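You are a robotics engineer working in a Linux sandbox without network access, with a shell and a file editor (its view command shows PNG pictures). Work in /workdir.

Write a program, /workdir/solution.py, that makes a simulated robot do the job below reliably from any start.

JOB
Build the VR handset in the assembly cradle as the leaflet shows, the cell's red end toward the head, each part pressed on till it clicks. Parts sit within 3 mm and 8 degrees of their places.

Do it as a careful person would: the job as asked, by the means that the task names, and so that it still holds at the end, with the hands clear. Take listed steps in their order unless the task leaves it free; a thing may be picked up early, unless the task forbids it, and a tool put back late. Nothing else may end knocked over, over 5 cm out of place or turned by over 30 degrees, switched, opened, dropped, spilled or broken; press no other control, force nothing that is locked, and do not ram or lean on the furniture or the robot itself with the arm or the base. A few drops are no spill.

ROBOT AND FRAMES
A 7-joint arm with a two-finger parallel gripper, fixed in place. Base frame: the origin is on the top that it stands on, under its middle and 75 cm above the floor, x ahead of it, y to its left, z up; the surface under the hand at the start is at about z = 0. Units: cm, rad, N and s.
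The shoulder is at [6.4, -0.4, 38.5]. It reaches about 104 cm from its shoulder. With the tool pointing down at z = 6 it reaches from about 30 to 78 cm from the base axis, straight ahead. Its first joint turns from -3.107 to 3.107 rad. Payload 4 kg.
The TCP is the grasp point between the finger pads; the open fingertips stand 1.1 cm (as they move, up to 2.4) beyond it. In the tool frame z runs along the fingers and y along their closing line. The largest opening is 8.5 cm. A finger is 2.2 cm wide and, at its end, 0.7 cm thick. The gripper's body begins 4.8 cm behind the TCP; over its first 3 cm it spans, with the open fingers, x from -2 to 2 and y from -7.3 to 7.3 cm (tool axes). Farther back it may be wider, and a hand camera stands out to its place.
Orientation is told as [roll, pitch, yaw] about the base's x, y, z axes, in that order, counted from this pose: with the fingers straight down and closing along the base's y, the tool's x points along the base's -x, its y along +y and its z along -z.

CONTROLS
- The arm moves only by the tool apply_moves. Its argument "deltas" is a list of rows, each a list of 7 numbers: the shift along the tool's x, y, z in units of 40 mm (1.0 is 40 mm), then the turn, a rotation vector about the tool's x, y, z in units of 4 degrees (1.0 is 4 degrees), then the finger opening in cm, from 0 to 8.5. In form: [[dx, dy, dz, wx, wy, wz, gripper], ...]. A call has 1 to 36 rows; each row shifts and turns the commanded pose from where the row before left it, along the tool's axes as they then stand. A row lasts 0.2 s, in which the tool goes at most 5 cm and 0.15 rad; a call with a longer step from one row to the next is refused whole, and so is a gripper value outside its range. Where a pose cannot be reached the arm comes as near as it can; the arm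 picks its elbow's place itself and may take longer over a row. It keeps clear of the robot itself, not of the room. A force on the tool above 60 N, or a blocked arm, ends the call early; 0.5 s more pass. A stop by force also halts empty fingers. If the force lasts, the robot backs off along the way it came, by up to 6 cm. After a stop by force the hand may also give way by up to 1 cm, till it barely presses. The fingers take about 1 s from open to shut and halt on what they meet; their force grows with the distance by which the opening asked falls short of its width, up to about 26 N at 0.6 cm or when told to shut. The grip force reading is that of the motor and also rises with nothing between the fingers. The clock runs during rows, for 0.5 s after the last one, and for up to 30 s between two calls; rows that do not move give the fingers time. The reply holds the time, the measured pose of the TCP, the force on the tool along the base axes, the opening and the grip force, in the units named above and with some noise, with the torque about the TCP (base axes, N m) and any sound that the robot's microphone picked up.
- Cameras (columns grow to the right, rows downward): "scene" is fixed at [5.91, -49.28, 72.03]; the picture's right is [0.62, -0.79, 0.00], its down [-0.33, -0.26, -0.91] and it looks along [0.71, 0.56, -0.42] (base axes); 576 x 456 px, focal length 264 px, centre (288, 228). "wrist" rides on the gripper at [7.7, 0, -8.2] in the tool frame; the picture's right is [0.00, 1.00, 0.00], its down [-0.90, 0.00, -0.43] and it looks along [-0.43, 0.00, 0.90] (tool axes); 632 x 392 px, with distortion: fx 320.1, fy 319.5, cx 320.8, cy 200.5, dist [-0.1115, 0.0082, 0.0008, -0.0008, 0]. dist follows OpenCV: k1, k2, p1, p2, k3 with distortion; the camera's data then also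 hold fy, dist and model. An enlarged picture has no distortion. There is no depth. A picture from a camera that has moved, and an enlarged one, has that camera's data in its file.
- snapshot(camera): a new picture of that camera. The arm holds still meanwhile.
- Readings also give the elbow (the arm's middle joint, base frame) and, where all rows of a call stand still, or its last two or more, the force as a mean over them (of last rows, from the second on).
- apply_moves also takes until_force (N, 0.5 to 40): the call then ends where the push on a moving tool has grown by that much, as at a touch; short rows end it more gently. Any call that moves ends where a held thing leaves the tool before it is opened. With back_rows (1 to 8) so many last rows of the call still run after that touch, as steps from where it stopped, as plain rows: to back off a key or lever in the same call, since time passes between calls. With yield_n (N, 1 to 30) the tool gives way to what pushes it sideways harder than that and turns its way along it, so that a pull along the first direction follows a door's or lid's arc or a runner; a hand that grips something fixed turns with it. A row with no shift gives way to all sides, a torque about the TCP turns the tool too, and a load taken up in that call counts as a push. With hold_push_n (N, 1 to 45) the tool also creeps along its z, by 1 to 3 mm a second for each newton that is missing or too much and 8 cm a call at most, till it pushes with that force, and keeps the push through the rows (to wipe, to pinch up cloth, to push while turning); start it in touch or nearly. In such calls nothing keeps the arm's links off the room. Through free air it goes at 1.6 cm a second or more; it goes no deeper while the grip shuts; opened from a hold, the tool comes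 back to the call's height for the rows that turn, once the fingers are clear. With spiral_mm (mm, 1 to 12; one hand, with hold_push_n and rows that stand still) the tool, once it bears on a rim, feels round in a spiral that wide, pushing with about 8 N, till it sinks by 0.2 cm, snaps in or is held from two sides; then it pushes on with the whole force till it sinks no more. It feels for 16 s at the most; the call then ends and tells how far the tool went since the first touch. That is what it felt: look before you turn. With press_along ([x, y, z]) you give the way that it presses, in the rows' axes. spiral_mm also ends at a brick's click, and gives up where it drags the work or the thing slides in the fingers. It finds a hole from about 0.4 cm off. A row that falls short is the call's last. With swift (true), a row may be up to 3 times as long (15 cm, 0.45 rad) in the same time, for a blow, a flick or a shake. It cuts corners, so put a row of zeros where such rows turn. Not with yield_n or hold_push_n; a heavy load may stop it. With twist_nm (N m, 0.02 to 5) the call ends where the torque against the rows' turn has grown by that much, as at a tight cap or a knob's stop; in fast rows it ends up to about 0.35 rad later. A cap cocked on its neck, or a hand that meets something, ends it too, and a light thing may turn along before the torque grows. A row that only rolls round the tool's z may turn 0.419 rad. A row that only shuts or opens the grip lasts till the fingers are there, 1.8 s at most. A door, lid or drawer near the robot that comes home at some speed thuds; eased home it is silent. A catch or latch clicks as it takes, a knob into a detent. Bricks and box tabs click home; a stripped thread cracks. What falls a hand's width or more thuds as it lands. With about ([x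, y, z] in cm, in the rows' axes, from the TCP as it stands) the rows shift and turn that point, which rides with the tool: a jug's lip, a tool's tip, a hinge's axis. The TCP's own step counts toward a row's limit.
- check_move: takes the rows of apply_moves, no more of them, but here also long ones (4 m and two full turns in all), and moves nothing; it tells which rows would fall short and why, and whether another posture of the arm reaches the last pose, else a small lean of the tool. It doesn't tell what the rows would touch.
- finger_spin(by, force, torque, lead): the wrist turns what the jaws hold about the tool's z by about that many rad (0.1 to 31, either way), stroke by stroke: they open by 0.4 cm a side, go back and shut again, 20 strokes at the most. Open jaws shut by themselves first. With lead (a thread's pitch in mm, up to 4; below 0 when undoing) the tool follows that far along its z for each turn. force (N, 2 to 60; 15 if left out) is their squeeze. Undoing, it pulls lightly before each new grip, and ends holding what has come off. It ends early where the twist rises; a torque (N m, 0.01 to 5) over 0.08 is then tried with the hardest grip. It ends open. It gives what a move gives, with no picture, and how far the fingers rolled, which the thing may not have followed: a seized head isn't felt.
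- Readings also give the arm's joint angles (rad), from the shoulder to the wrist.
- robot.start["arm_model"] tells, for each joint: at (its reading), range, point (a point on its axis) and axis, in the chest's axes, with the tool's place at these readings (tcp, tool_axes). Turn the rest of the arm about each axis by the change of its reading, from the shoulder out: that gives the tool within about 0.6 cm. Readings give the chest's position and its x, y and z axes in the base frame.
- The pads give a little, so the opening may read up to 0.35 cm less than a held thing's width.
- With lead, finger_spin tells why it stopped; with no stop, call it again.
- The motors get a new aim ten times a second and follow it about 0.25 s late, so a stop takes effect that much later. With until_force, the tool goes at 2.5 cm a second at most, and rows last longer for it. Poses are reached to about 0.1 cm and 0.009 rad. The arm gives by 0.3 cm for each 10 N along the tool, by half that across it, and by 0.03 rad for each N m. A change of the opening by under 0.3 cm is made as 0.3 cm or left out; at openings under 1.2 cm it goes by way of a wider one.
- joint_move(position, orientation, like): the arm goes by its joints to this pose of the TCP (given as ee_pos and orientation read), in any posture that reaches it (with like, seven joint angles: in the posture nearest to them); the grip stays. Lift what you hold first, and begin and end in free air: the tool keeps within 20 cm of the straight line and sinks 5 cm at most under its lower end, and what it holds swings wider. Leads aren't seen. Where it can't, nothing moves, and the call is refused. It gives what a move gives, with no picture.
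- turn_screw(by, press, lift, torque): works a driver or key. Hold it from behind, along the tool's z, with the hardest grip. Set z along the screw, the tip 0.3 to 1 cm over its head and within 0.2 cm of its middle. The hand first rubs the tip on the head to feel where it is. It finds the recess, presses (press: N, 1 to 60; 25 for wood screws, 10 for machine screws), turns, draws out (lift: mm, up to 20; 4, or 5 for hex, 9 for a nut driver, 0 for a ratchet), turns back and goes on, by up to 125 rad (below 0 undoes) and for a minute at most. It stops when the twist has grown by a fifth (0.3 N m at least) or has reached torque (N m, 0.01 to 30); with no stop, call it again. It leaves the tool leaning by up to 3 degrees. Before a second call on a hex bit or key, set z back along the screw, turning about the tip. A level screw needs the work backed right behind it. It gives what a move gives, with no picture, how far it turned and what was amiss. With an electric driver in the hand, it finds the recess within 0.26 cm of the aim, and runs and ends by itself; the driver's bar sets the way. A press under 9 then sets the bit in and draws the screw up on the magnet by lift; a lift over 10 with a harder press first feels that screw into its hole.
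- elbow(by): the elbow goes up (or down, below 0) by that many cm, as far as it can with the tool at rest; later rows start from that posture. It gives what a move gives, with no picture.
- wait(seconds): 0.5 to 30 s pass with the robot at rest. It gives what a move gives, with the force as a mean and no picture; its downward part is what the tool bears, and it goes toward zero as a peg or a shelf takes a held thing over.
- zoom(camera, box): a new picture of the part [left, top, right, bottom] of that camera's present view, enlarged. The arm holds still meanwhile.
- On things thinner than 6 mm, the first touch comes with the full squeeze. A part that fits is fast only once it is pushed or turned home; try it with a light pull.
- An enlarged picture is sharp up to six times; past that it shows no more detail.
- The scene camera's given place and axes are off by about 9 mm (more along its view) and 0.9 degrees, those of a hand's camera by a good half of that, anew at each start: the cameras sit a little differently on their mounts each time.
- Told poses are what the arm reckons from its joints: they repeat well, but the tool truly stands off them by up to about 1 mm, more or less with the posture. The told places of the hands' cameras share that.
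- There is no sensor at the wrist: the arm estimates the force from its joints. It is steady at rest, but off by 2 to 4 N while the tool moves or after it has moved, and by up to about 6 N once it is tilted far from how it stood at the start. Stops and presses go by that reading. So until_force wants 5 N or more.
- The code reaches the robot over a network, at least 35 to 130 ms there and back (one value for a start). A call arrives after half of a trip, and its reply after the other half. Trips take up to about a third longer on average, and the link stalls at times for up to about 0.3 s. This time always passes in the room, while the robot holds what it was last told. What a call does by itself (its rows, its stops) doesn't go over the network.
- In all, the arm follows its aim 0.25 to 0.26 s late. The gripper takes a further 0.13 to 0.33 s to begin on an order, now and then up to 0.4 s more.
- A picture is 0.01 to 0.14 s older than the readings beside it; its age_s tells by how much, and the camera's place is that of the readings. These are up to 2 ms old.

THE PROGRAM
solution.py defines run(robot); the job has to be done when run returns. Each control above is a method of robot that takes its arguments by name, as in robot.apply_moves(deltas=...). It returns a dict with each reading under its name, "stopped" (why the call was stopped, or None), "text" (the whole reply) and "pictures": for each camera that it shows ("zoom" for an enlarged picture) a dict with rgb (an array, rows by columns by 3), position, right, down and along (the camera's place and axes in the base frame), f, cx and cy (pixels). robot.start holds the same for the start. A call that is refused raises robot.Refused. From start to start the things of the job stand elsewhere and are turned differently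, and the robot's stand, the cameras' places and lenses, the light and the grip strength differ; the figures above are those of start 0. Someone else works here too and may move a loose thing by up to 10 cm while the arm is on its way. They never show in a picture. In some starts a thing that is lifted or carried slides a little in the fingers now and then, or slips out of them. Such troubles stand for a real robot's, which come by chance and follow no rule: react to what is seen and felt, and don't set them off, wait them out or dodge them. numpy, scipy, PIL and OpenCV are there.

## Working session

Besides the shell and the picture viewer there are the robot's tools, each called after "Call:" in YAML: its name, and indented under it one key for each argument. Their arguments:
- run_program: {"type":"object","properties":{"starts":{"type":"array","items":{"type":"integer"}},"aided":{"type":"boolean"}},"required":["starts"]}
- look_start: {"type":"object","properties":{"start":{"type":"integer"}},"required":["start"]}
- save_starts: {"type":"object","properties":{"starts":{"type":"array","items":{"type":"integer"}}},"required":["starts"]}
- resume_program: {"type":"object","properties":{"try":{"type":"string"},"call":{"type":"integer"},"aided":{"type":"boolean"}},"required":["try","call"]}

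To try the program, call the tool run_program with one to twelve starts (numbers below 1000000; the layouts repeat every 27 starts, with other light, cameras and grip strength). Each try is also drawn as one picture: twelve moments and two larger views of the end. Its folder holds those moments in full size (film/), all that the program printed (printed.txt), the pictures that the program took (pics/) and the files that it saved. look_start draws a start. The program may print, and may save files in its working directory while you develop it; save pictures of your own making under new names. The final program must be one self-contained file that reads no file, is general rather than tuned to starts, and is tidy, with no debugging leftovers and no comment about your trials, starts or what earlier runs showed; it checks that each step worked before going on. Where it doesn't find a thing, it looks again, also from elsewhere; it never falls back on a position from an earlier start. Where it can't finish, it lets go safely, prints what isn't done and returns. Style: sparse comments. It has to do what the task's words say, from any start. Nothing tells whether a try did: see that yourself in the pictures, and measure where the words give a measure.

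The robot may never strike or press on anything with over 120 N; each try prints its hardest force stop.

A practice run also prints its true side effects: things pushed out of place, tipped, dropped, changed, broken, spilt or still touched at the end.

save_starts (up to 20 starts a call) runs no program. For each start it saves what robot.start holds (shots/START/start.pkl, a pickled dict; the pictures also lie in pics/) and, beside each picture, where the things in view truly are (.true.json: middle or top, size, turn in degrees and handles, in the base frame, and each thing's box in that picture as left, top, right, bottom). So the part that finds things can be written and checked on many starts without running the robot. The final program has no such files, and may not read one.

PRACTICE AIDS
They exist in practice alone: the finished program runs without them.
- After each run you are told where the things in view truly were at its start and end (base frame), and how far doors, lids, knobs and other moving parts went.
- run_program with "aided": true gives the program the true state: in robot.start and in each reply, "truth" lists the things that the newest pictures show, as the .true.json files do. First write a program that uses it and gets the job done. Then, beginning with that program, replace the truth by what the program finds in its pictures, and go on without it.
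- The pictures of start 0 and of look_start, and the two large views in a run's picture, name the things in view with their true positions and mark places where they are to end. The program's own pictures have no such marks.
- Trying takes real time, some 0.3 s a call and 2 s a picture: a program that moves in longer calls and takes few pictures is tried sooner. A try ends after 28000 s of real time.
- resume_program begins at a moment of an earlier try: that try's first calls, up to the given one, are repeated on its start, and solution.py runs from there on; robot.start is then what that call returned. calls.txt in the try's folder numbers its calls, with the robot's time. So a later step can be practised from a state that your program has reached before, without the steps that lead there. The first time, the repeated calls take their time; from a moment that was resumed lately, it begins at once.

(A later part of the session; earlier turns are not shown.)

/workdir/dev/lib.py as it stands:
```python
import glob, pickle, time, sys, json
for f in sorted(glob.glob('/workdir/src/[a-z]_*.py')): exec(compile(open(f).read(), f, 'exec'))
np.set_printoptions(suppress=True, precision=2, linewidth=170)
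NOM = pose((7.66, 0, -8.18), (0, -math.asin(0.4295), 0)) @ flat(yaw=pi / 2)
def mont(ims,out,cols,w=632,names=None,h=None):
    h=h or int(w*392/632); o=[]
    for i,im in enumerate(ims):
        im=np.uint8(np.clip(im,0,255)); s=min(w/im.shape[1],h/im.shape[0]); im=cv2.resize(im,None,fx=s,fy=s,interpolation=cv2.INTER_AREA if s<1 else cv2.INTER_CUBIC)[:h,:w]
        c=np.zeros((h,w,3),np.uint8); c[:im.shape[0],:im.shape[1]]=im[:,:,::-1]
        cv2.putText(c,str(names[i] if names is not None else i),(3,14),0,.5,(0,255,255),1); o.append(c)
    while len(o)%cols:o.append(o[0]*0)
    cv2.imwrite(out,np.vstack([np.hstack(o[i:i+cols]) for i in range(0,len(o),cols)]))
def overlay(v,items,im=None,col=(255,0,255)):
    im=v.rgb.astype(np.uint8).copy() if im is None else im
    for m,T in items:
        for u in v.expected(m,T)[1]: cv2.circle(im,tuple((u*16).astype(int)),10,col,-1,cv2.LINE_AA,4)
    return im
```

```bash
cd /workdir && cat src/g_plan.py dev/z_debug.py dev/dbg.py dev/sub.py dev/build.sh
```

```text
# ---------------------------------------------------------------- planning

HOVER = 3.0
ENTRY = 0.35
LEANS = (0, 0.1, -0.1, 0.2, -0.2, 0.35, -0.35, 0.5, -0.5, 0.62, -0.62, 0.78, -0.78, 0.95, -0.95)
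VARIANTS = [(0, 0, 0), (0, 0, 0.2), (0.13, 0, 0), (-0.13, 0, 0), (0, 0.25, 0), (0, -0.25, 0), (0, 0.5, 0), (0, -0.5, 0)]
PARKING_COST = 6
BLOCKER_COST = 10


def backed(tool):
    """The pose from which the hand comes in along its fingers."""
    return tool @ flat(z=3.6 / min(tool[2, 2], -0.6))


def grip_frames(part):
    """Each grip with the frame of its fingertips. A fallen part is also taken off centre, to be stood up."""
    for grip, half_turn in itertools.product(part.grips, (0, pi)):
        frame = part.pose @ flat(grip.x, grip.y, grip.z, grip.yaw + half_turn)
        if tilt(part.pose) < 0.75:
            yield grip, frame
        elif abs(frame[2, 1]) < 0.25:
            middle = apply(part.pose, (grip.x, grip.y, part.model.centre[2]))
            frame = flat(*middle[:2], lowest(part.model, part.pose) + 0.16, math.atan2(-frame[0, 1], frame[1, 1]))
            along = apply(inv(frame) @ part.pose, part.model.corners)[:, 0]
            for shift in sorted({0, max(along.min() + 1.58, 0), min(along.max() - 1.58, 0)}):
                yield replace(grip, cost=grip.cost + 0.3 * abs(shift)), frame @ flat(shift)


@dataclass
class Grasp:
    """A tool pose on a part, the part's pose in the hand once it is squeezed, and its width before and after."""
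    tool: np.ndarray
    held: np.ndarray
    span: float
    width: float
    firm: bool
    cost: float


@dataclass
class Move:
    """A way to take a part to its seat or to a free spot."""
    part: Part
    grasp: Grasp
    opening: float
    target: np.ndarray
    fits: bool
    blockers: set
    cost: float


class Planner:
    def __init__(self, arm, desk):
        self.arm, self.desk = arm, desk
        self.failed = []

    def effort(self, tool):
        """The arm's strain, and more for a pose at which something has gone wrong before."""
        misses = [twist(inv(T) @ tool) for T in self.failed]
        return self.arm.strain(tool) + 4 * sum(norm(miss[:3]) < 1.5 and norm(miss[3:]) < 0.15 for miss in misses)

    def crowding(self, bodies, but=(), touch_desk=False):
        """The cost of the tight room round these bodies, and the loose parts that are in their way."""
        cost, blockers = 0.0, set()
        for model, T in bodies:
            for thing, room in self.desk.room(model, T, but).items():
                loose = thing in self.desk.parts and not thing.fitted
                if room < 0 and loose:
                    blockers.add(thing)
                elif room < 0 and (thing or not touch_desk):
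                    return math.inf, blockers
                elif thing:
                    weight = 1.5 if loose or thing.tall else 0.3
                    cost = max(cost, weight * ramp(room, 1.8 if thing.tall else 0.4, 0) ** 2)
        return cost + BLOCKER_COST * len(blockers), blockers

    def approach(self, part, tool, width, opening):
        """The cost of coming in to this pose and shutting or opening the fingers there."""
        hand, start = hand_model(round(opening, 1)), backed(tool)
        half_way = pose((start - tool)[:3, 3] / 2) @ tool
        return self.crowding([(hand, tool), (hand_model(round(width, 1)), tool), (hand, half_way), (hand, start)], [part])

    def grasps(self, part):
        """The grasps of the part that the arm can reach, cheapest first."""
        found, upright = [], tilt(part.pose) < 0.75
        for (grip, frame), lean, (roll, skew, lift) in itertools.product(grip_frames(part), LEANS, VARIANTS):
            if skew and not part.period:
                continue
            edge = 1.1 * np.clip(lean / 0.9, -1, 1)
            height = lift + (1.1 - abs(edge)) * abs(math.sin(lean)) + abs(roll) * grip.width / 4
            if abs(lean) > 0.3 and upright and part.shape is not board_shape:
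                height += 0.22 - grip.z
            square_on = pose((0, 0, height), (0, lean, 0)) @ down(-edge, 0, fingertip(grip.width))
            tool = frame @ pose(turn=(roll, 0, skew)) @ square_on
            cost = grip.cost + 3 * abs(lean) + 2 * tilt(tool @ FLIP) ** 2 + 25 * abs(roll) + 8 * abs(skew) + 6 * lift
            cost += max(self.effort(tool), self.effort(backed(tool)))
            span = min(grip.width / math.cos(skew) + 2.2 * abs(math.tan(skew)), 2 * norm(part.model.half[:2]))
            firm = grip.firm and upright and abs(lean) < 0.3 and not roll and not skew
            found.append(Grasp(tool, inv(frame @ square_on) @ part.pose, span, grip.width, firm, cost))
        return sorted((grasp for grasp in found if grasp.cost < math.inf), key=lambda grasp: grasp.cost)

    def seating(self, part, held, width):
        """The cheapest way to seat a part that is held so: cost, the part's pose and what is in the way."""
        best = math.inf, None, set()
        for target in part.alike(self.desk.cradle.pose @ part.seat):
            tool = raised(target, part.drop) @ inv(held)
            cost = self.effort(raised(tool, HOVER))
            if cost < best[0]:
                tight, blockers = self.approach(part, tool, width, width + 0.7)
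                if cost + tight < best[0]:
                    best = cost + tight, target, blockers
        return best

    def pressing(self, part, seat):
        """The tool pose and opening with which the fingertips rest on top of the seated part."""
        options = []
        for top, half_turn in itertools.product(part.tops, (0, pi)):
            tool = seat @ down(top.x, top.y, top.z + fingertip(top.width), top.yaw + half_turn)
            turn = abs(self.arm.polar(tool)[3] - self.arm.polar(self.arm.aim)[3])
            options.append((self.effort(tool) + turn + self.approach(part, tool, top.width, top.width)[0], tool, top.width))
        cost, tool, opening = min(options, key=lambda option: option[0])
        if cost >= BLOCKER_COST:
            raise Setback(f"no room to press on the {part.name}")
        return tool, opening

    def free_spots(self, part):
        """Places in front of the cradle to put a part down, roomiest and nearest first."""
        spots = apply(self.desk.cradle.pose, [(x, y, 1) for x in range(-24, 25, 2) for y in range(-24, -7, 2)])
        room = np.min([thing.model.distance(apply(inv(thing.pose), spots + (0, 0, z))) - 5 * thing.tall
                       for thing in self.desk.things([part]) for z in (0, 8)], axis=0) - part.model.radius
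        reach = norm(spots[:, :2] - self.arm.axis)
        cost = np.maximum(5 - room, 0) ** 2 + np.maximum(abs(reach - 47) - 10, 0) + 0.1 * norm(spots - part.middle)
        return [spots[k] for k in np.argsort(cost)[:9:4] if room[k] > 0.5]

    def parking(self, part, held, width, spots):
        """The cheapest way to put down a part that is held so: upright, or else on its side."""
        poses = [np.eye(4)]
        if held[2, 2] > 0.1:
            pitch = math.atan2(held[0, 2], held[2, 2])
            poses = [FLIP @ pose(turn=(0, side - pitch, 0)) @ held for side in (pi / 2, -pi / 2)]
        options = []
        for (rank, spot), T, yaw in itertools.product(enumerate(spots), poses, np.arange(8) * pi / 4):
            T = flat(yaw=heading(self.desk.cradle.pose) + yaw) @ T
            target = grounded(part.model, pose(spot - apply(T, part.model.centre)) @ T)
            tool = target @ inv(held)
            drop = max(0.15, 0.12 - lowest(hand_model(round(width, 1)), tool))
            tool = raised(tool, drop)
            if tilt(tool @ FLIP) < 1.1 and drop < (1 if tilt(target) > 0.5 else 0.16):
                options.append((self.effort(tool) + 0.5 * rank + 0.3 * abs(wrap(yaw)), target, tool))
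        for cost, target, tool in sorted(options, key=lambda option: option[0])[:10]:
            cost += self.approach(part, tool, width, width + 1.2)[0] + tilt(tool @ FLIP) ** 2
            if cost < BLOCKER_COST:
                return cost + PARKING_COST * (1 + (tilt(target) > 0.5)), target, set()
        return math.inf, None, set()

    def move(self, part, fit=True):
        """The cheapest move of the part: to its seat if that is asked and one grasp does it, else to a free spot."""
        best, spots = None, self.free_spots(part)
        for grasp in self.grasps(part):
            may_fit, limit = fit and grasp.firm, best.cost if best else math.inf
            if grasp.cost + (0 if may_fit else PARKING_COST) >= limit:
                continue
            ways = [(*self.approach(part, grasp.tool, grasp.width, grasp.span + slack), slack) for slack in (1.5, 0.7)]
            tight, blockers, slack = min(ways, key=lambda way: way[0] - way[2])
            cost = grasp.cost + tight + 1.5 - slack
            if cost >= limit:
                continue
            end = seat = self.seating(part, grasp.held, grasp.width) if may_fit else (math.inf, None, set())
            if seat[0] > PARKING_COST and not seat[2] and cost + PARKING_COST < limit:
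                end = min(seat, self.parking(part, grasp.held, grasp.width, spots), key=lambda way: way[0])
            if cost + end[0] < limit:
                best = Move(part, grasp, grasp.span + slack, end[1], end is seat, blockers | end[2], cost + end[0])
        return best

    def burdens(self, part):
        """The loose parts that lie on this one, or where the handset is to be."""
        shell = self.desk.shell
        loose = [other for other in self.desk.things([part]) if other in self.desk.parts and not other.fitted]
        seats = [raised(self.desk.cradle.pose @ shell.seat, z) for z in (0, 1.5, 3)]
        return [other for other in loose
                if min(gap(shell.model, T, other.model, other.pose) for T in seats) < 0.4
                or min(gap(part.model, raised(part.pose, z), other.model, other.pose) for z in (0.6, 1.2)) < -0.04
                and other.middle[2] > other.model.centre[2] + 0.3]

    def is_clear(self, poses, bodies, ends, but):
        for tool in poses:
            spare = min(0.12 * norm(ends - tool[:3, 3]).min(), 1.0)
            if self.arm.strain(tool) == math.inf and spare > 0.5:
                return False
            for model, offset in bodies:
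                if min(self.desk.room(model, tool @ offset, but).values()) < spare - 0.15:
                    return False
        return True

    def route(self, goal, opening, part=None, held=None):
        """Waypoints on a low, free way to the goal, or None."""
        start = self.arm.aim
        ends = np.array([start[:3, 3], goal[:3, 3]])
        bodies = [(hand_model(round(opening, 1)), np.eye(4))] + ([(part.model, held)] if part else [])

        def clear(a, b):
            return self.is_clear(self.arm.way(a, b, 2)[:-1], bodies, ends, [part])

        @functools.cache
        def exit_clear(end, k):
            return clear((start, goal)[end], shifts[k] @ (start, goal)[end])

        rise = abs(ends[1, 2] - ends[0, 2])
        shifts = [flat(z=z) for z in (0, 2, 4, 7, 12, 20, 30, 40, rise)]
        shifts += [pose(point) for r, z in ((5, 0), (6, 4), (14, 5), (14, 30)) for point in circle(r, z, n=8)]
        pairs = sorted(itertools.product(range(len(shifts)), repeat=2), key=lambda pair: (
            1.2 * sum(norm(shifts[k][:3, 3]) for k in pair)
            + norm(ends[0] - ends[1] + (shifts[pair[0]] - shifts[pair[1]])[:3, 3])))
        open_pairs = (pair for pair in pairs if exit_clear(0, pair[0]) and exit_clear(1, pair[1]))
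        for tries, (a, b) in enumerate(open_pairs):
            if (tries < 30 or a == b or tries % 7 == 0) and clear(shifts[a] @ start, shifts[b] @ goal):
                return [shifts[a] @ start] * bool(a) + [shifts[b] @ goal] * bool(b) + [goal]
        return None

    def vantages(self, point, radius, earlier=()):
        """Tool poses that show a patch of the desk, best first, from another side than the earlier eyes."""
        eye = np.array([7.7, 0, -8.2])
        ring = np.vstack([point, circle(min(radius, 3), 0, n=6) + point, circle(radius, 0, n=6) + point])
        spin = self.arm.polar(self.arm.aim)[3]
        options = []
        for yaw, lean, far in itertools.product(np.arange(12) * pi / 6, (0, 0.3, -0.3, 0.6, -0.6), (1, 1.5)):
            aim = eye + far * max(18, radius / 0.36) * np.array([-0.225, 0, 0.974])
            tool = flat(*point, yaw) @ pose(turn=(0, lean, 0)) @ FLIP @ pose(-aim)
            cost = self.effort(tool) + abs(lean) + far + 0.25 * abs(self.arm.polar(tool)[3] - spin)
            if cost < math.inf:
                at = apply(tool, eye)
                cost += 8 * sum(model.hides(apply(inv(T), at), apply(inv(T), ring)).mean() for model, T, _ in self.desk.screens())
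                cost += 5 * sum(ramp(norm(unit(at - point) - unit(other - point)), 0.55, 0.2) for other in earlier)
                options.append((cost, tool))
        for _, tool in sorted(options, key=lambda option: option[0]):
            if min(self.desk.room(hand_model(OPEN), tool).values()) > 1:
                yield tool


# ---- development only
import pickle, sys, time as _time
np.set_printoptions(suppress=True, precision=2, linewidth=200)
_LOG = []; _B = []
def _wrap(cls, name, after):
    f = getattr(cls, name) if cls else globals()[name]
    def g(*a, **k):
        r = f(*a, **k); after(r, sys._getframe(1).f_code.co_name, *a, **k); return r
    setattr(cls, name, g) if cls else globals().__setitem__(name, g)
def _p(*a): print(f"  {getattr(_B[0].arm, 't', 0):.0f}", *a, file=_F, flush=True)
def _T(T): return "None" if T is None else f"{T[:3,3]} y{math.degrees(heading(T)):.1f} t{math.degrees(tilt(T)):.1f}"
def _name(m): return next((t.name for t in (_B[0].desk.cradle, _B[0].desk.rest, *_B[0].desk.fixtures, *_B[0].desk.parts) if t.model is m), "assembly")
def _read(r, c, arm, reply): arm.t = reply["time"]; arm.reply = reply
def _shoot(v, c, cam, *a):
    v.n = len(_LOG); v.fits = []
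    _LOG.append(dict(tag=c, jpg=cv2.imencode(".jpg", np.uint8(v.rgb), [1, 96])[1], f=v.told_f, cx=v.middle[0] + .5, cy=v.middle[1] + .5, tool=v.tool, width=cam.arm.width, fits=v.fits, t=cam.arm.t))
def _fit(r, c, views, model, starts, *a, **k):
    if c in ("settle", "rocked", "triangulate") or c == "recognise" and sys._getframe(3).f_code.co_name == "sightings": return
    for v in views: v.fits.append((_name(model), *r))
    _p(c, f"#{views[-1].n}", _name(model), f"{r[0]:.2f}", _T(r[1]), *(["d", twist(inv(starts[0]) @ r[1]) * [1, 1, 1, 57, 57, 57]] if c in ("aim_grasp", "lies_in", "park") else []))
def _held(r, c, view, model, held, width):
    name = _B[0].load.part.name; view.fits.append((name, r[0], view.tool @ r[1])); _LOG[view.n]["held"] = held
    P = flat(z=fingertip(width) - 0.4); _p("in_hand", f"#{view.n}", name, f"{r[0]:.2f}", "slip", twist(inv(P) @ r[1] @ inv(held) @ P) * [1, 1, 1, 57, 57, 57])
_S = []
def _ref(r, c, views, *a, **k):
    if "check_shell" in (c, sys._getframe(3).f_code.co_name):
        _S.append(r)
        if len(_S) == 5:
            T, s = max(_S, key=lambda f: f[1]); _S.clear(); d = _B[0].desk
            _p("shell", f"#{views[0].n} {s:.2f}", twist(inv(d.cradle.pose @ d.shell.seat) @ T) * [1, 1, 1, 57, 57, 57])
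_wrap(None, "held_fit", _held); _wrap(None, "refine", _ref)
_wrap(Arm, "spiral", lambda r, c, arm, *a: _p("SPIRAL", _F_(arm), repr(arm.reply["text"][:260])))
_wrap(Arm, "unwind", lambda r, c, arm, *a: _p("UNWIND", arm.joints))
def _F_(arm): return f"z{arm.tool[2,3]:.2f} F{arm.reply['wrist_force']} w{arm.width} g{arm.reply['gripper_force']} {'CLICK' if arm.clicked else ''}"
_wrap(Arm, "read", _read); _wrap(Camera, "shoot", _shoot); _wrap(None, "best_fit", _fit)
_wrap(Arm, "feel", lambda r, c, arm, *a: _p(c, f"feel left {r:.2f}", _F_(arm)))
_wrap(Arm, "send", lambda r, c, arm, *a, **k: (c in ("press", "set_grip") or arm.reply.get("heard") or "out of reach" in arm.reply["text"] or arm.stopped and c != "feel") and _p(c, _F_(arm), arm.reply.get("heard") or "", arm.stopped or "", "OUTOFREACH" * ("out of reach" in arm.reply["text"])))
_wrap(Builder, "travel", lambda r, c, b, *a: _p(c, "at", b.arm.polar(b.arm.tool), "j", b.arm.joints))
_wrap(Desk, "sightings", lambda r, c, d, g, t, s: _p("sight", t.name, [f"{x:.2f} {T[:2,3]}" for x, T in r[:3]]))
_wrap(Planner, "move", lambda m, c, *a, **k: _p("MOVE", m and f"{m.part.name} fits={m.fits} cost {m.cost:.1f} open {m.opening:.1f} blockers {[b.name for b in m.blockers]} held {twist(FLIP @ m.grasp.held)}"))
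_wrap(Camera, "calibrate", lambda r, c, cam, *a: _p("cal", _T(r), twist(inv(cam.told) @ cam.mount) * [1, 1, 1, 57, 57, 57], round(cam.zoom, 4)))
def _tri(r, c, d, views, part, starts):
    for v in views: v.fits.append((part.name, *r))
    _p("triangulate", f"#{views[-1].n}", part.name, f"{r[0]:.2f}", _T(r[1]))
_wrap(Desk, "triangulate", _tri)
_init = Builder.__init__
def _i(self, robot): _B.append(self); _init(self, robot)
Builder.__init__ = _i
_run = run; _print = print
def print(*a, **k):
    _print(*a, **k)
    if "file" not in k: _p("***", *a)
def run(robot):
    global _F
    _F = open("trace.txt", "w")
    try: _run(robot)
    finally:
        c = _B[0].camera
        pickle.dump((_LOG, c.told, c.mount, c.zoom, c.desk, _B[0].desk.cradle.pose), open("dbg.pkl", "wb")); _print("cpu", round(_time.process_time()))
exec(open('/workdir/dev/lib.py').read())
class Opt: pass
DESK = Desk()
MODELS = {t.name: t.model for t in (DESK.cradle, DESK.rest, *DESK.fixtures, *DESK.parts)}
PARTS = {t.name: t for t in DESK.parts}
def rundir(r):
    g = sorted(glob.glob(f'/workdir/runs/*_start{r}')) if '_' not in str(r) else glob.glob(f'/workdir/runs/{r.split("_")[0]}*_start{r.split("_")[1]}')
    return g[-1]
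def loadrun(r):
    LOG, told, mount, zoom, desk, cradle = pickle.load(open(rundir(r) + '/dbg.pkl', 'rb'))
    o = Opt(); o.told, o.mount, o.zoom, o.desk = told, mount, zoom, desk
    vs = []
    for L in LOG:
        v = View(dict(rgb=cv2.imdecode(L['jpg'], 1), f=L['f'], cx=L['cx'], cy=L['cy']), L['tool'], o)
        v.blockers.append((finger_model(round(L['width'], 1)), L['tool'], 0.08))
        v.tag, v.fits, v.width, v.t = L['tag'], L['fits'], L['width'], L['t']; vs.append(v)
    return vs, o, cradle
if __name__ == '__main__':
    # dbg.py cols width run:n,n,n ...   (n followed by r: raw)
    ims, names = [], []
    for a in sys.argv[3:]:
        r, ns = a.split(':'); vs, o, C = loadrun(r)
        for n in ns.split(','):
            v = vs[int(n.rstrip('r'))]; im = np.uint8(v.rgb).copy()
            if not n.endswith('r'):
                fits = [f for f in v.fits if f[0] in MODELS and f[2] is not None][-2:]
                for (name, rating, T), col in zip(fits[::-1], ((255, 0, 255), (0, 255, 0))):
                    overlay(v, [(MODELS[name], T)], im, col)
            ims.append(im); names.append(f'{r}#{n} {v.tag} t{v.t:.0f}')
    mont(ims, '/workdir/view/a.png', int(sys.argv[1]), int(sys.argv[2]), names)
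def sub(f,a,b):
    f='/workdir/'+f; s=open(f).read(); assert s.count(a)==1,(f,a,s.count(a)); open(f,'w').write(s.replace(a,b))
def between(f,a,b,new):
    f='/workdir/'+f; s=open(f).read(); assert s.count(a)==1,(f,a,s.count(a)); i=s.index(a); j=s.index(b,i) if b else len(s); open(f,'w').write(s[:i]+new+s[j:])
#!/bin/bash
# build.sh [extra files...] : a-d sources + extras
cd /workdir; cat "$@" > solution.py; python3 -m py_compile solution.py
```

```bash
cd /workdir && cat runs/026_start79/printed.txt | cut -c1-400; echo; head -90 runs/026_start79/trace.txt | cut -c1-200
```

```text
lower shell: fitted
circuit board: stopped in row 36: the arm was blocked (hand on something outside); the commanded pose is now the measured one
Stopped, as the circuit board is nowhere to be seen. Not fitted: circuit board, stick module, first key, second key, face plate, thumb cap, cell, battery cover.
cpu 39

  30 cal [40.21 28.57  0.  ] y-0.0 t0.0 [-0.05  0.16 -0.05 -0.93 -0.25 -0.  ] 1.0002
  30 map_fixtures #10 leaflet 0.69 [45.31 45.79 -0.  ] y1.6 t0.4
  30 map_fixtures #10 binders 0.75 [81.57 28.52 -0.02] y-0.1 t0.1
  30 map_fixtures #10 stand 0.57 [19.88 55.34 -0.  ] y1.3 t0.1
  30 sight lower shell ['0.96 [59.99 26.73]', '0.96 [59.99 26.73]', '0.96 [59.99 26.73]']
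  30 sight parts rest ['0.65 [16.64 21.56]', '0.65 [16.64 21.56]', '0.65 [16.64 21.56]']
  30 sight battery cover ['0.92 [47.13  6.36]', '0.92 [47.13  6.36]', '0.92 [47.13  6.36]']
  30 sight face plate ['0.86 [32.61 17.2 ]', '0.86 [32.61 17.2 ]', '0.86 [32.61 17.2 ]']
  30 sight circuit board ['0.20 [33.92 18.23]', '0.17 [34.12 17.99]']
  30 sight cell ['0.83 [30.07  4.25]', '0.78 [30.01  4.3 ]', '0.77 [30.01  4.3 ]']
  30 sight stick module ['0.75 [41.93 22.68]', '0.75 [41.93 22.68]', '0.29 [52.08 18.47]']
  30 sight first key ['0.71 [35.67 36.42]', '0.66 [16.68 32.23]', '0.65 [35.59 36.41]']
  30 sight second key ['0.66 [16.68 32.23]', '0.11 [34.62 17.35]']
  30 sight thumb cap ['1.00 [52.18 18.25]', '1.00 [52.16 18.26]', '0.23 [41.88 22.77]']
  44 look at [33.73  0.69 10.06 -1.74  0.    0.  ] j [ 0.74  0.67  0.07  2.23 -0.18  0.25 -1.56]
  44 recognise #14 circuit board 0.09 [34.06 17.72 -0.  ] y-92.7 t0.0
  44 recognise #14 circuit board 0.09 [34.06 17.72 -0.  ] y-92.7 t0.0
  44 recognise #14 circuit board 0.18 [34.04 17.69  0.71] y-94.4 t0.0
  44 recognise #14 circuit board 0.30 [34.09 17.56  1.41] y-95.2 t0.0
  44 recognise #14 circuit board 0.21 [34.11 17.51  2.1 ] y-95.1 t0.0
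  47 look at [33.15  0.49 11.83 -1.54  0.6   0.02] j [-0.36  0.89 -0.53  2.08 -0.23  0.55 -0.89]
  47 triangulate #15 circuit board 0.34 [34.11 17.55  1.55] y-95.5 t2.0
  51 look at [32.05  0.69 10.29 -1.73  0.   -0.  ] j [ 0.7   0.65  0.04  2.28 -0.11  0.21 -1.62]
  51 recognise #16 face plate 0.89 [32.58 17.15  0.01] y159.5 t0.0
  51 MOVE lower shell fits=True cost 0.1 open 5.1 blockers [] held [-0.3   0.   -2.89  0.   -0.   -3.14]
  59 pick at [60.15  0.45  6.48  1.37  0.   -0.  ] j [ 0.42  1.07 -0.06  1.24  0.07  0.83  1.33]
  59 aim_grasp #17 lower shell 0.94 [59.9  26.65  0.01] y104.4 t0.1 d [-0.06  0.11  0.01 -0.01 -0.01  0.01]
  62 pick feel left 0.03 z2.92 F[0.4, -0.2, 0.2] w5.12 g0.2 
  64 set_grip z2.91 F[-0.8, 0.2, -0.5] w3.59 g37.4    
  70 fit at [44.38  0.7   6.51 -0.7  -0.    0.01] j [ 0.94  0.88  0.36  1.88 -0.59  0.5  -0.17]
  70 in_hand #18 lower shell 0.90 slip [ 0.01 -0.02 -0.   -0.04  0.15  0.11]
  74 insert feel left 0.28 z3.48 F[-0.2, -0.7, 0.5] w3.59 g37.7 
  75 press z3.49 F[-0.3, -0.6, 0.2] w3.59 g37.7    
  76 set_grip z3.48 F[-0.1, -0.4, -0.1] w4.28 g0.1    
  78 lies_in #19 lower shell 0.93 [40.23 28.6   0.61] y-0.2 t0.1 d [ 0.02  0.03  0.01 -0.11 -0.   -0.21]
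  78 *** lower shell: fitted
  81 look at [45.41  0.68 30.52 -0.68  0.    0.  ] j [ 0.97  0.45  0.42  1.65 -0.21  1.09 -0.48]
  81 sight circuit board ['0.19 [33.44 17.08]', '0.19 [33.44 17.08]']
  83 look at [43.13  0.62 30.62 -0.09 -0.    0.  ] j [ 0.83  0.39  0.3   1.72 -0.13  1.05  0.04]
  83 sight circuit board ['0.16 [33.47 17.05]']
  86 look at [46.07  0.97 49.07 -0.44 -0.12 -0.28] j [ 1.23  0.15  0.2   1.47  0.12  1.26 -0.53]
  86 sight circuit board []
  89 look at [60.48  0.42 30.64 -0.41 -0.    0.  ] j [ 0.56  0.8   0.34  1.   -0.25  1.38 -0.27]
  89 sight circuit board []
  93 look at [29.26  1.03 30.68 -0.51  0.   -0.  ] j [ 1.16  0.09  0.15  2.12 -0.02  0.93 -0.48]
  93 sight circuit board []
  96 look at [35.63  0.17 30.66 -0.7   0.    0.  ] j [ 0.64  0.25  0.59  1.96 -0.17  0.98 -0.5 ]
  96 sight circuit board ['0.19 [33.57 18.15]', '0.18 [33.57 18.15]']
  100 look at [35.68  0.87 24.86 -1.92  0.57 -0.2 ] j [ 0.65  0.43  0.38  2.16 -0.93  1.   -0.64]
  100 sight circuit board []
  103 look at [61.96  0.76 49.01 -0.76 -0.21 -0.21] j [ 1.03  0.64  0.43  0.75 -0.05  1.57 -0.72]
  103 sight circuit board []
  109 look at [22.74  0.07 29.04 -0.6   0.17  0.25] j [ 0.42  0.19  0.61  2.15 -0.23  1.13 -0.2 ]
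  109 sight circuit board ['0.18 [33.89 18.45]']
  112 look at [55.51  0.11 30.53 -0.63 -0.    0.  ] j [ 0.41  0.7   0.59  1.25 -0.38  1.29 -0.36]
  112 sight circuit board []
  115 look at [70.61  0.3  29.64  0.22  0.07 -0.29] j [ 0.39  0.84  0.3   0.98 -0.36  1.08  0.43]
  115 sight circuit board []
  122 look at [26.22  1.79 30.75 -0.22 -0.    0.  ] j [ 1.56  0.03 -0.23  2.18  0.01  0.93 -0.23]
  122 sight circuit board []
  124 look at [43.97  1.7  30.72 -0.13 -0.    0.  ] j [ 1.43  0.44 -0.39  1.67  0.18  1.07 -0.3 ]
  124 sight circuit board []
  130 look at [66.57  0.69 44.18 -0.69 -0.38 -0.46] j [ 1.02  0.58  0.25  1.12  0.34  1.06 -0.95]
  130 sight circuit board []
  133 look at [68.28  0.15 29.54 -0.68 -0.19 -0.24] j [ 0.34  0.83  0.23  1.    0.03  1.09 -0.74]
  133 sight circuit board []
  139 look at [35.71  1.28 38.2  -0.23  0.14  0.58] j [ 1.03  0.6  -0.31  1.3   0.01  1.84 -0.29]
  139 sight circuit board []
  146 look at [37.61  0.86 28.91  2.28 -0.22 -0.19] j [ 0.82  0.24 -0.3   2.08  0.49  0.77  1.69]
  146 sight circuit board []
  148 look at [39.08  0.85 29.01  1.76 -0.3  -0.06] j [ 0.93  0.35 -0.21  1.9   0.46  0.97  1.21]
  148 sight circuit board []
  152 look at [42.58  1.52 38.03  1.62 -0.6  -0.03] j [ 1.62  0.45 -0.43  1.59  0.71  1.48  0.91]
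  152 sight circuit board []
  156 look at [59.39  0.59 29.1   1.51 -0.3   0.02] j [ 0.66  0.82 -0.17  1.04  0.42  1.38  1.21]
  156 sight circuit board []
  160 look at [34.34  1.3  29.01  0.8  -0.21  0.21] j [ 1.23  0.41 -0.3   1.81  0.3   1.2   0.42]
  160 sight circuit board ['0.10 [35.17 16.39]']
  163 look at [41.93  0.37 29.03  0.68 -0.19  0.23] j [0.53 0.55 0.08 1.54 0.13 1.3  0.54]
  163 sight circuit board ['0.22 [33.39 17.09]', '0.20 [33.4  17.18]']
  165 look at [29.14  0.5   9.98  0.55  0.   -0.  ] j [ 0.48  0.64 -0.01  2.38  0.07  0.12  0.48]
  165 recognise #42 circuit board 0.12 [33.98 17.26  0.  ] y-97.5 t0.0
  165 recognise #42 circuit board 0.12 [33.98 17.26  0.  ] y-97.5 t0.0
  165 recognise #42 circuit board 0.19 [34.03 17.37  0.7 ] y-95.2 t0.0
  165 recognise #42 circuit board 0.36 [34.06 17.54  1.41] y-95.2 t0.0
  165 recognise #42 circuit board 0.15 [34.08 17.68  2.09] y-94.6 t0.0
  168 look at [35.16  0.59 11.81  0.46 -0.26  0.54] j [0.83 0.94 0.15 1.62 0.07 1.16 0.3 ]
  168 triangulate #43 circuit board 0.43 [34.08 17.55  1.56] y-95.0 t2.0
  177 look at [42.72  1.65 24.9   1.49 -0.6   0.05] j [ 1.81  0.66 -0.32  1.7   0.74  1.26  0.63]
  177 sight circuit board []
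```

View /workdir/runs/026_start79/film.png

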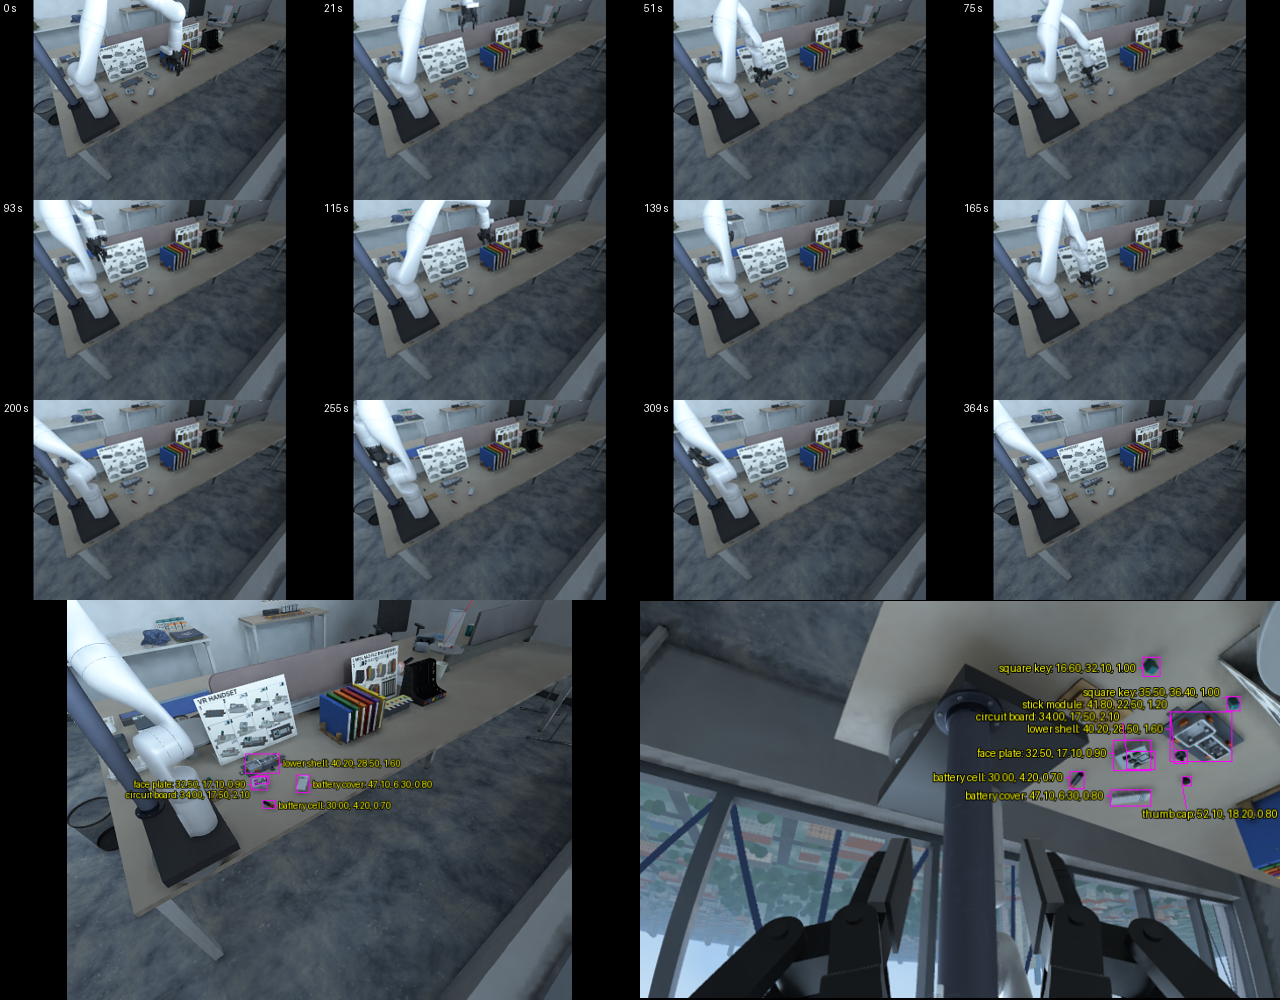

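```bash
cd /workdir && rm -f view/a.png; python3 dev/dbg.py 2 640 79:14r,15r,42r,43r,43,16r; sed -n 90,140p runs/026_start79/trace.txt | cut -c1-220
```

```text
  177 sight circuit board []
  180 look at [54.85  0.89 45.9   2.25 -0.23 -0.19] j [ 0.83  0.47 -0.35  1.14  0.43  1.44  1.97]
  180 sight circuit board []
  184 look at [17.6   1.01 29.05  1.08 -0.27  0.14] j [ 0.99  0.04 -0.38  2.31  0.25  1.04  0.57]
  184 sight circuit board []
  188 look at [56.55  0.29 29.01  1.28 -0.28  0.09] j [ 0.42  0.79 -0.03  1.08  0.29  1.41  1.06]
  188 sight circuit board []
  192 look at [67.79  0.52 24.94  2.1  -0.52 -0.31] j [ 0.74  0.9  -0.06  1.15  0.74  1.04  1.48]
  192 sight circuit board []
  200 look at [39.5   2.13 24.87  0.48 -0.28  0.53] j [ 2.11  0.81 -0.3   1.38  0.35  1.58  0.12]
  200 sight circuit board []
  203 look at [45.35  1.92 29.08  1.22 -0.28  0.11] j [ 1.75  0.62 -0.56  1.52  0.56  1.32  0.67]
  203 sight circuit board []
  213 go z33.80 F[-1.0, 1.2, 0.3] w4.28 g0.4   stopped in row 36: the arm was blocked (hand on something outside); the commanded pose is now the measured one 
  213 *** circuit board: stopped in row 36: the arm was blocked (hand on something outside); the commanded pose is now the measured one
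  215 look at [44.63  0.68 30.57 -1.21 -0.01 -0.  ] j [ 0.83  0.42  0.22  1.67 -0.1   1.06 -1.12]
  215 sight circuit board ['0.18 [33.56 17.36]']
  218 look at [43.1   0.62 30.68 -0.11 -0.   -0.  ] j [ 0.61  0.39 -0.02  1.71  0.01  1.04 -0.12]
  218 sight circuit board ['0.16 [33.51 17.14]']
  220 look at [46.21  0.97 49.01 -0.44 -0.13 -0.27] j [ 0.97  0.17 -0.12  1.45  0.19  1.28 -0.59]
  220 sight circuit board []
  224 look at [60.41  0.42 30.67 -0.42 -0.   -0.  ] j [ 0.45  0.78  0.08  1.   -0.05  1.36 -0.39]
  224 sight circuit board []
  228 look at [29.35  1.03 30.67 -0.51 -0.   -0.  ] j [ 0.87  0.1  -0.17  2.11  0.02  0.93 -0.54]
  228 sight circuit board []
  230 look at [35.59  0.17 30.77 -0.69 -0.   -0.  ] j [ 0.37  0.23  0.24  1.95 -0.06  0.97 -0.62]
  230 sight circuit board ['0.18 [33.6  18.16]', '0.18 [33.58 18.17]']
  234 look at [35.73  0.87 24.86 -1.92  0.56 -0.2 ] j [ 0.43  0.42  0.08  2.15 -0.84  0.89 -0.75]
  234 sight circuit board []
  238 look at [61.97  0.76 48.96 -0.76 -0.21 -0.22] j [ 0.92  0.63  0.13  0.75  0.14  1.56 -0.81]
  238 sight circuit board []
  242 look at [22.63  0.08 29.04 -0.6   0.17  0.24] j [ 0.17  0.17  0.31  2.15 -0.18  1.11 -0.28]
  242 sight circuit board ['0.19 [33.94 18.38]']
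  245 look at [55.5   0.11 30.62 -0.63  0.    0.  ] j [ 0.28  0.67  0.32  1.25 -0.21  1.26 -0.48]
  245 sight circuit board []
  248 look at [70.55  0.3  29.67  0.23  0.07 -0.29] j [ 0.27  0.83  0.02  0.98 -0.11  1.04  0.31]
  248 sight circuit board []
  255 look at [26.28  1.79 30.68 -0.22 -0.   -0.  ] j [ 1.36  0.04 -0.44  2.18  0.02  0.92 -0.24]
  255 sight circuit board []
  257 look at [44.1   1.7  30.65 -0.13  0.    0.  ] j [ 1.44  0.44 -0.37  1.67  0.18  1.07 -0.29]
  257 sight circuit board []
  263 look at [66.58  0.69 44.2  -0.69 -0.38 -0.46] j [ 1.02  0.58  0.23  1.12  0.36  1.06 -0.96]
  263 sight circuit board []
  266 look at [68.24  0.15 29.68 -0.68 -0.18 -0.23] j [ 0.34  0.83  0.21  1.    0.04  1.1  -0.74]
  266 sight circuit board []
  272 look at [35.69  1.28 38.05 -0.24  0.14  0.58] j [ 1.02  0.61 -0.33  1.31  0.02  1.83 -0.3 ]
  272 sight circuit board []
  279 look at [37.6   0.86 28.8   2.28 -0.23 -0.2 ] j [ 0.82  0.24 -0.31  2.08  0.51  0.76  1.67]
  279 sight circuit board []
  281 look at [39.11  0.85 29.05  1.77 -0.29 -0.06] j [ 0.91  0.35 -0.22  1.9   0.45  0.97  1.23]
  281 sight circuit board []
```

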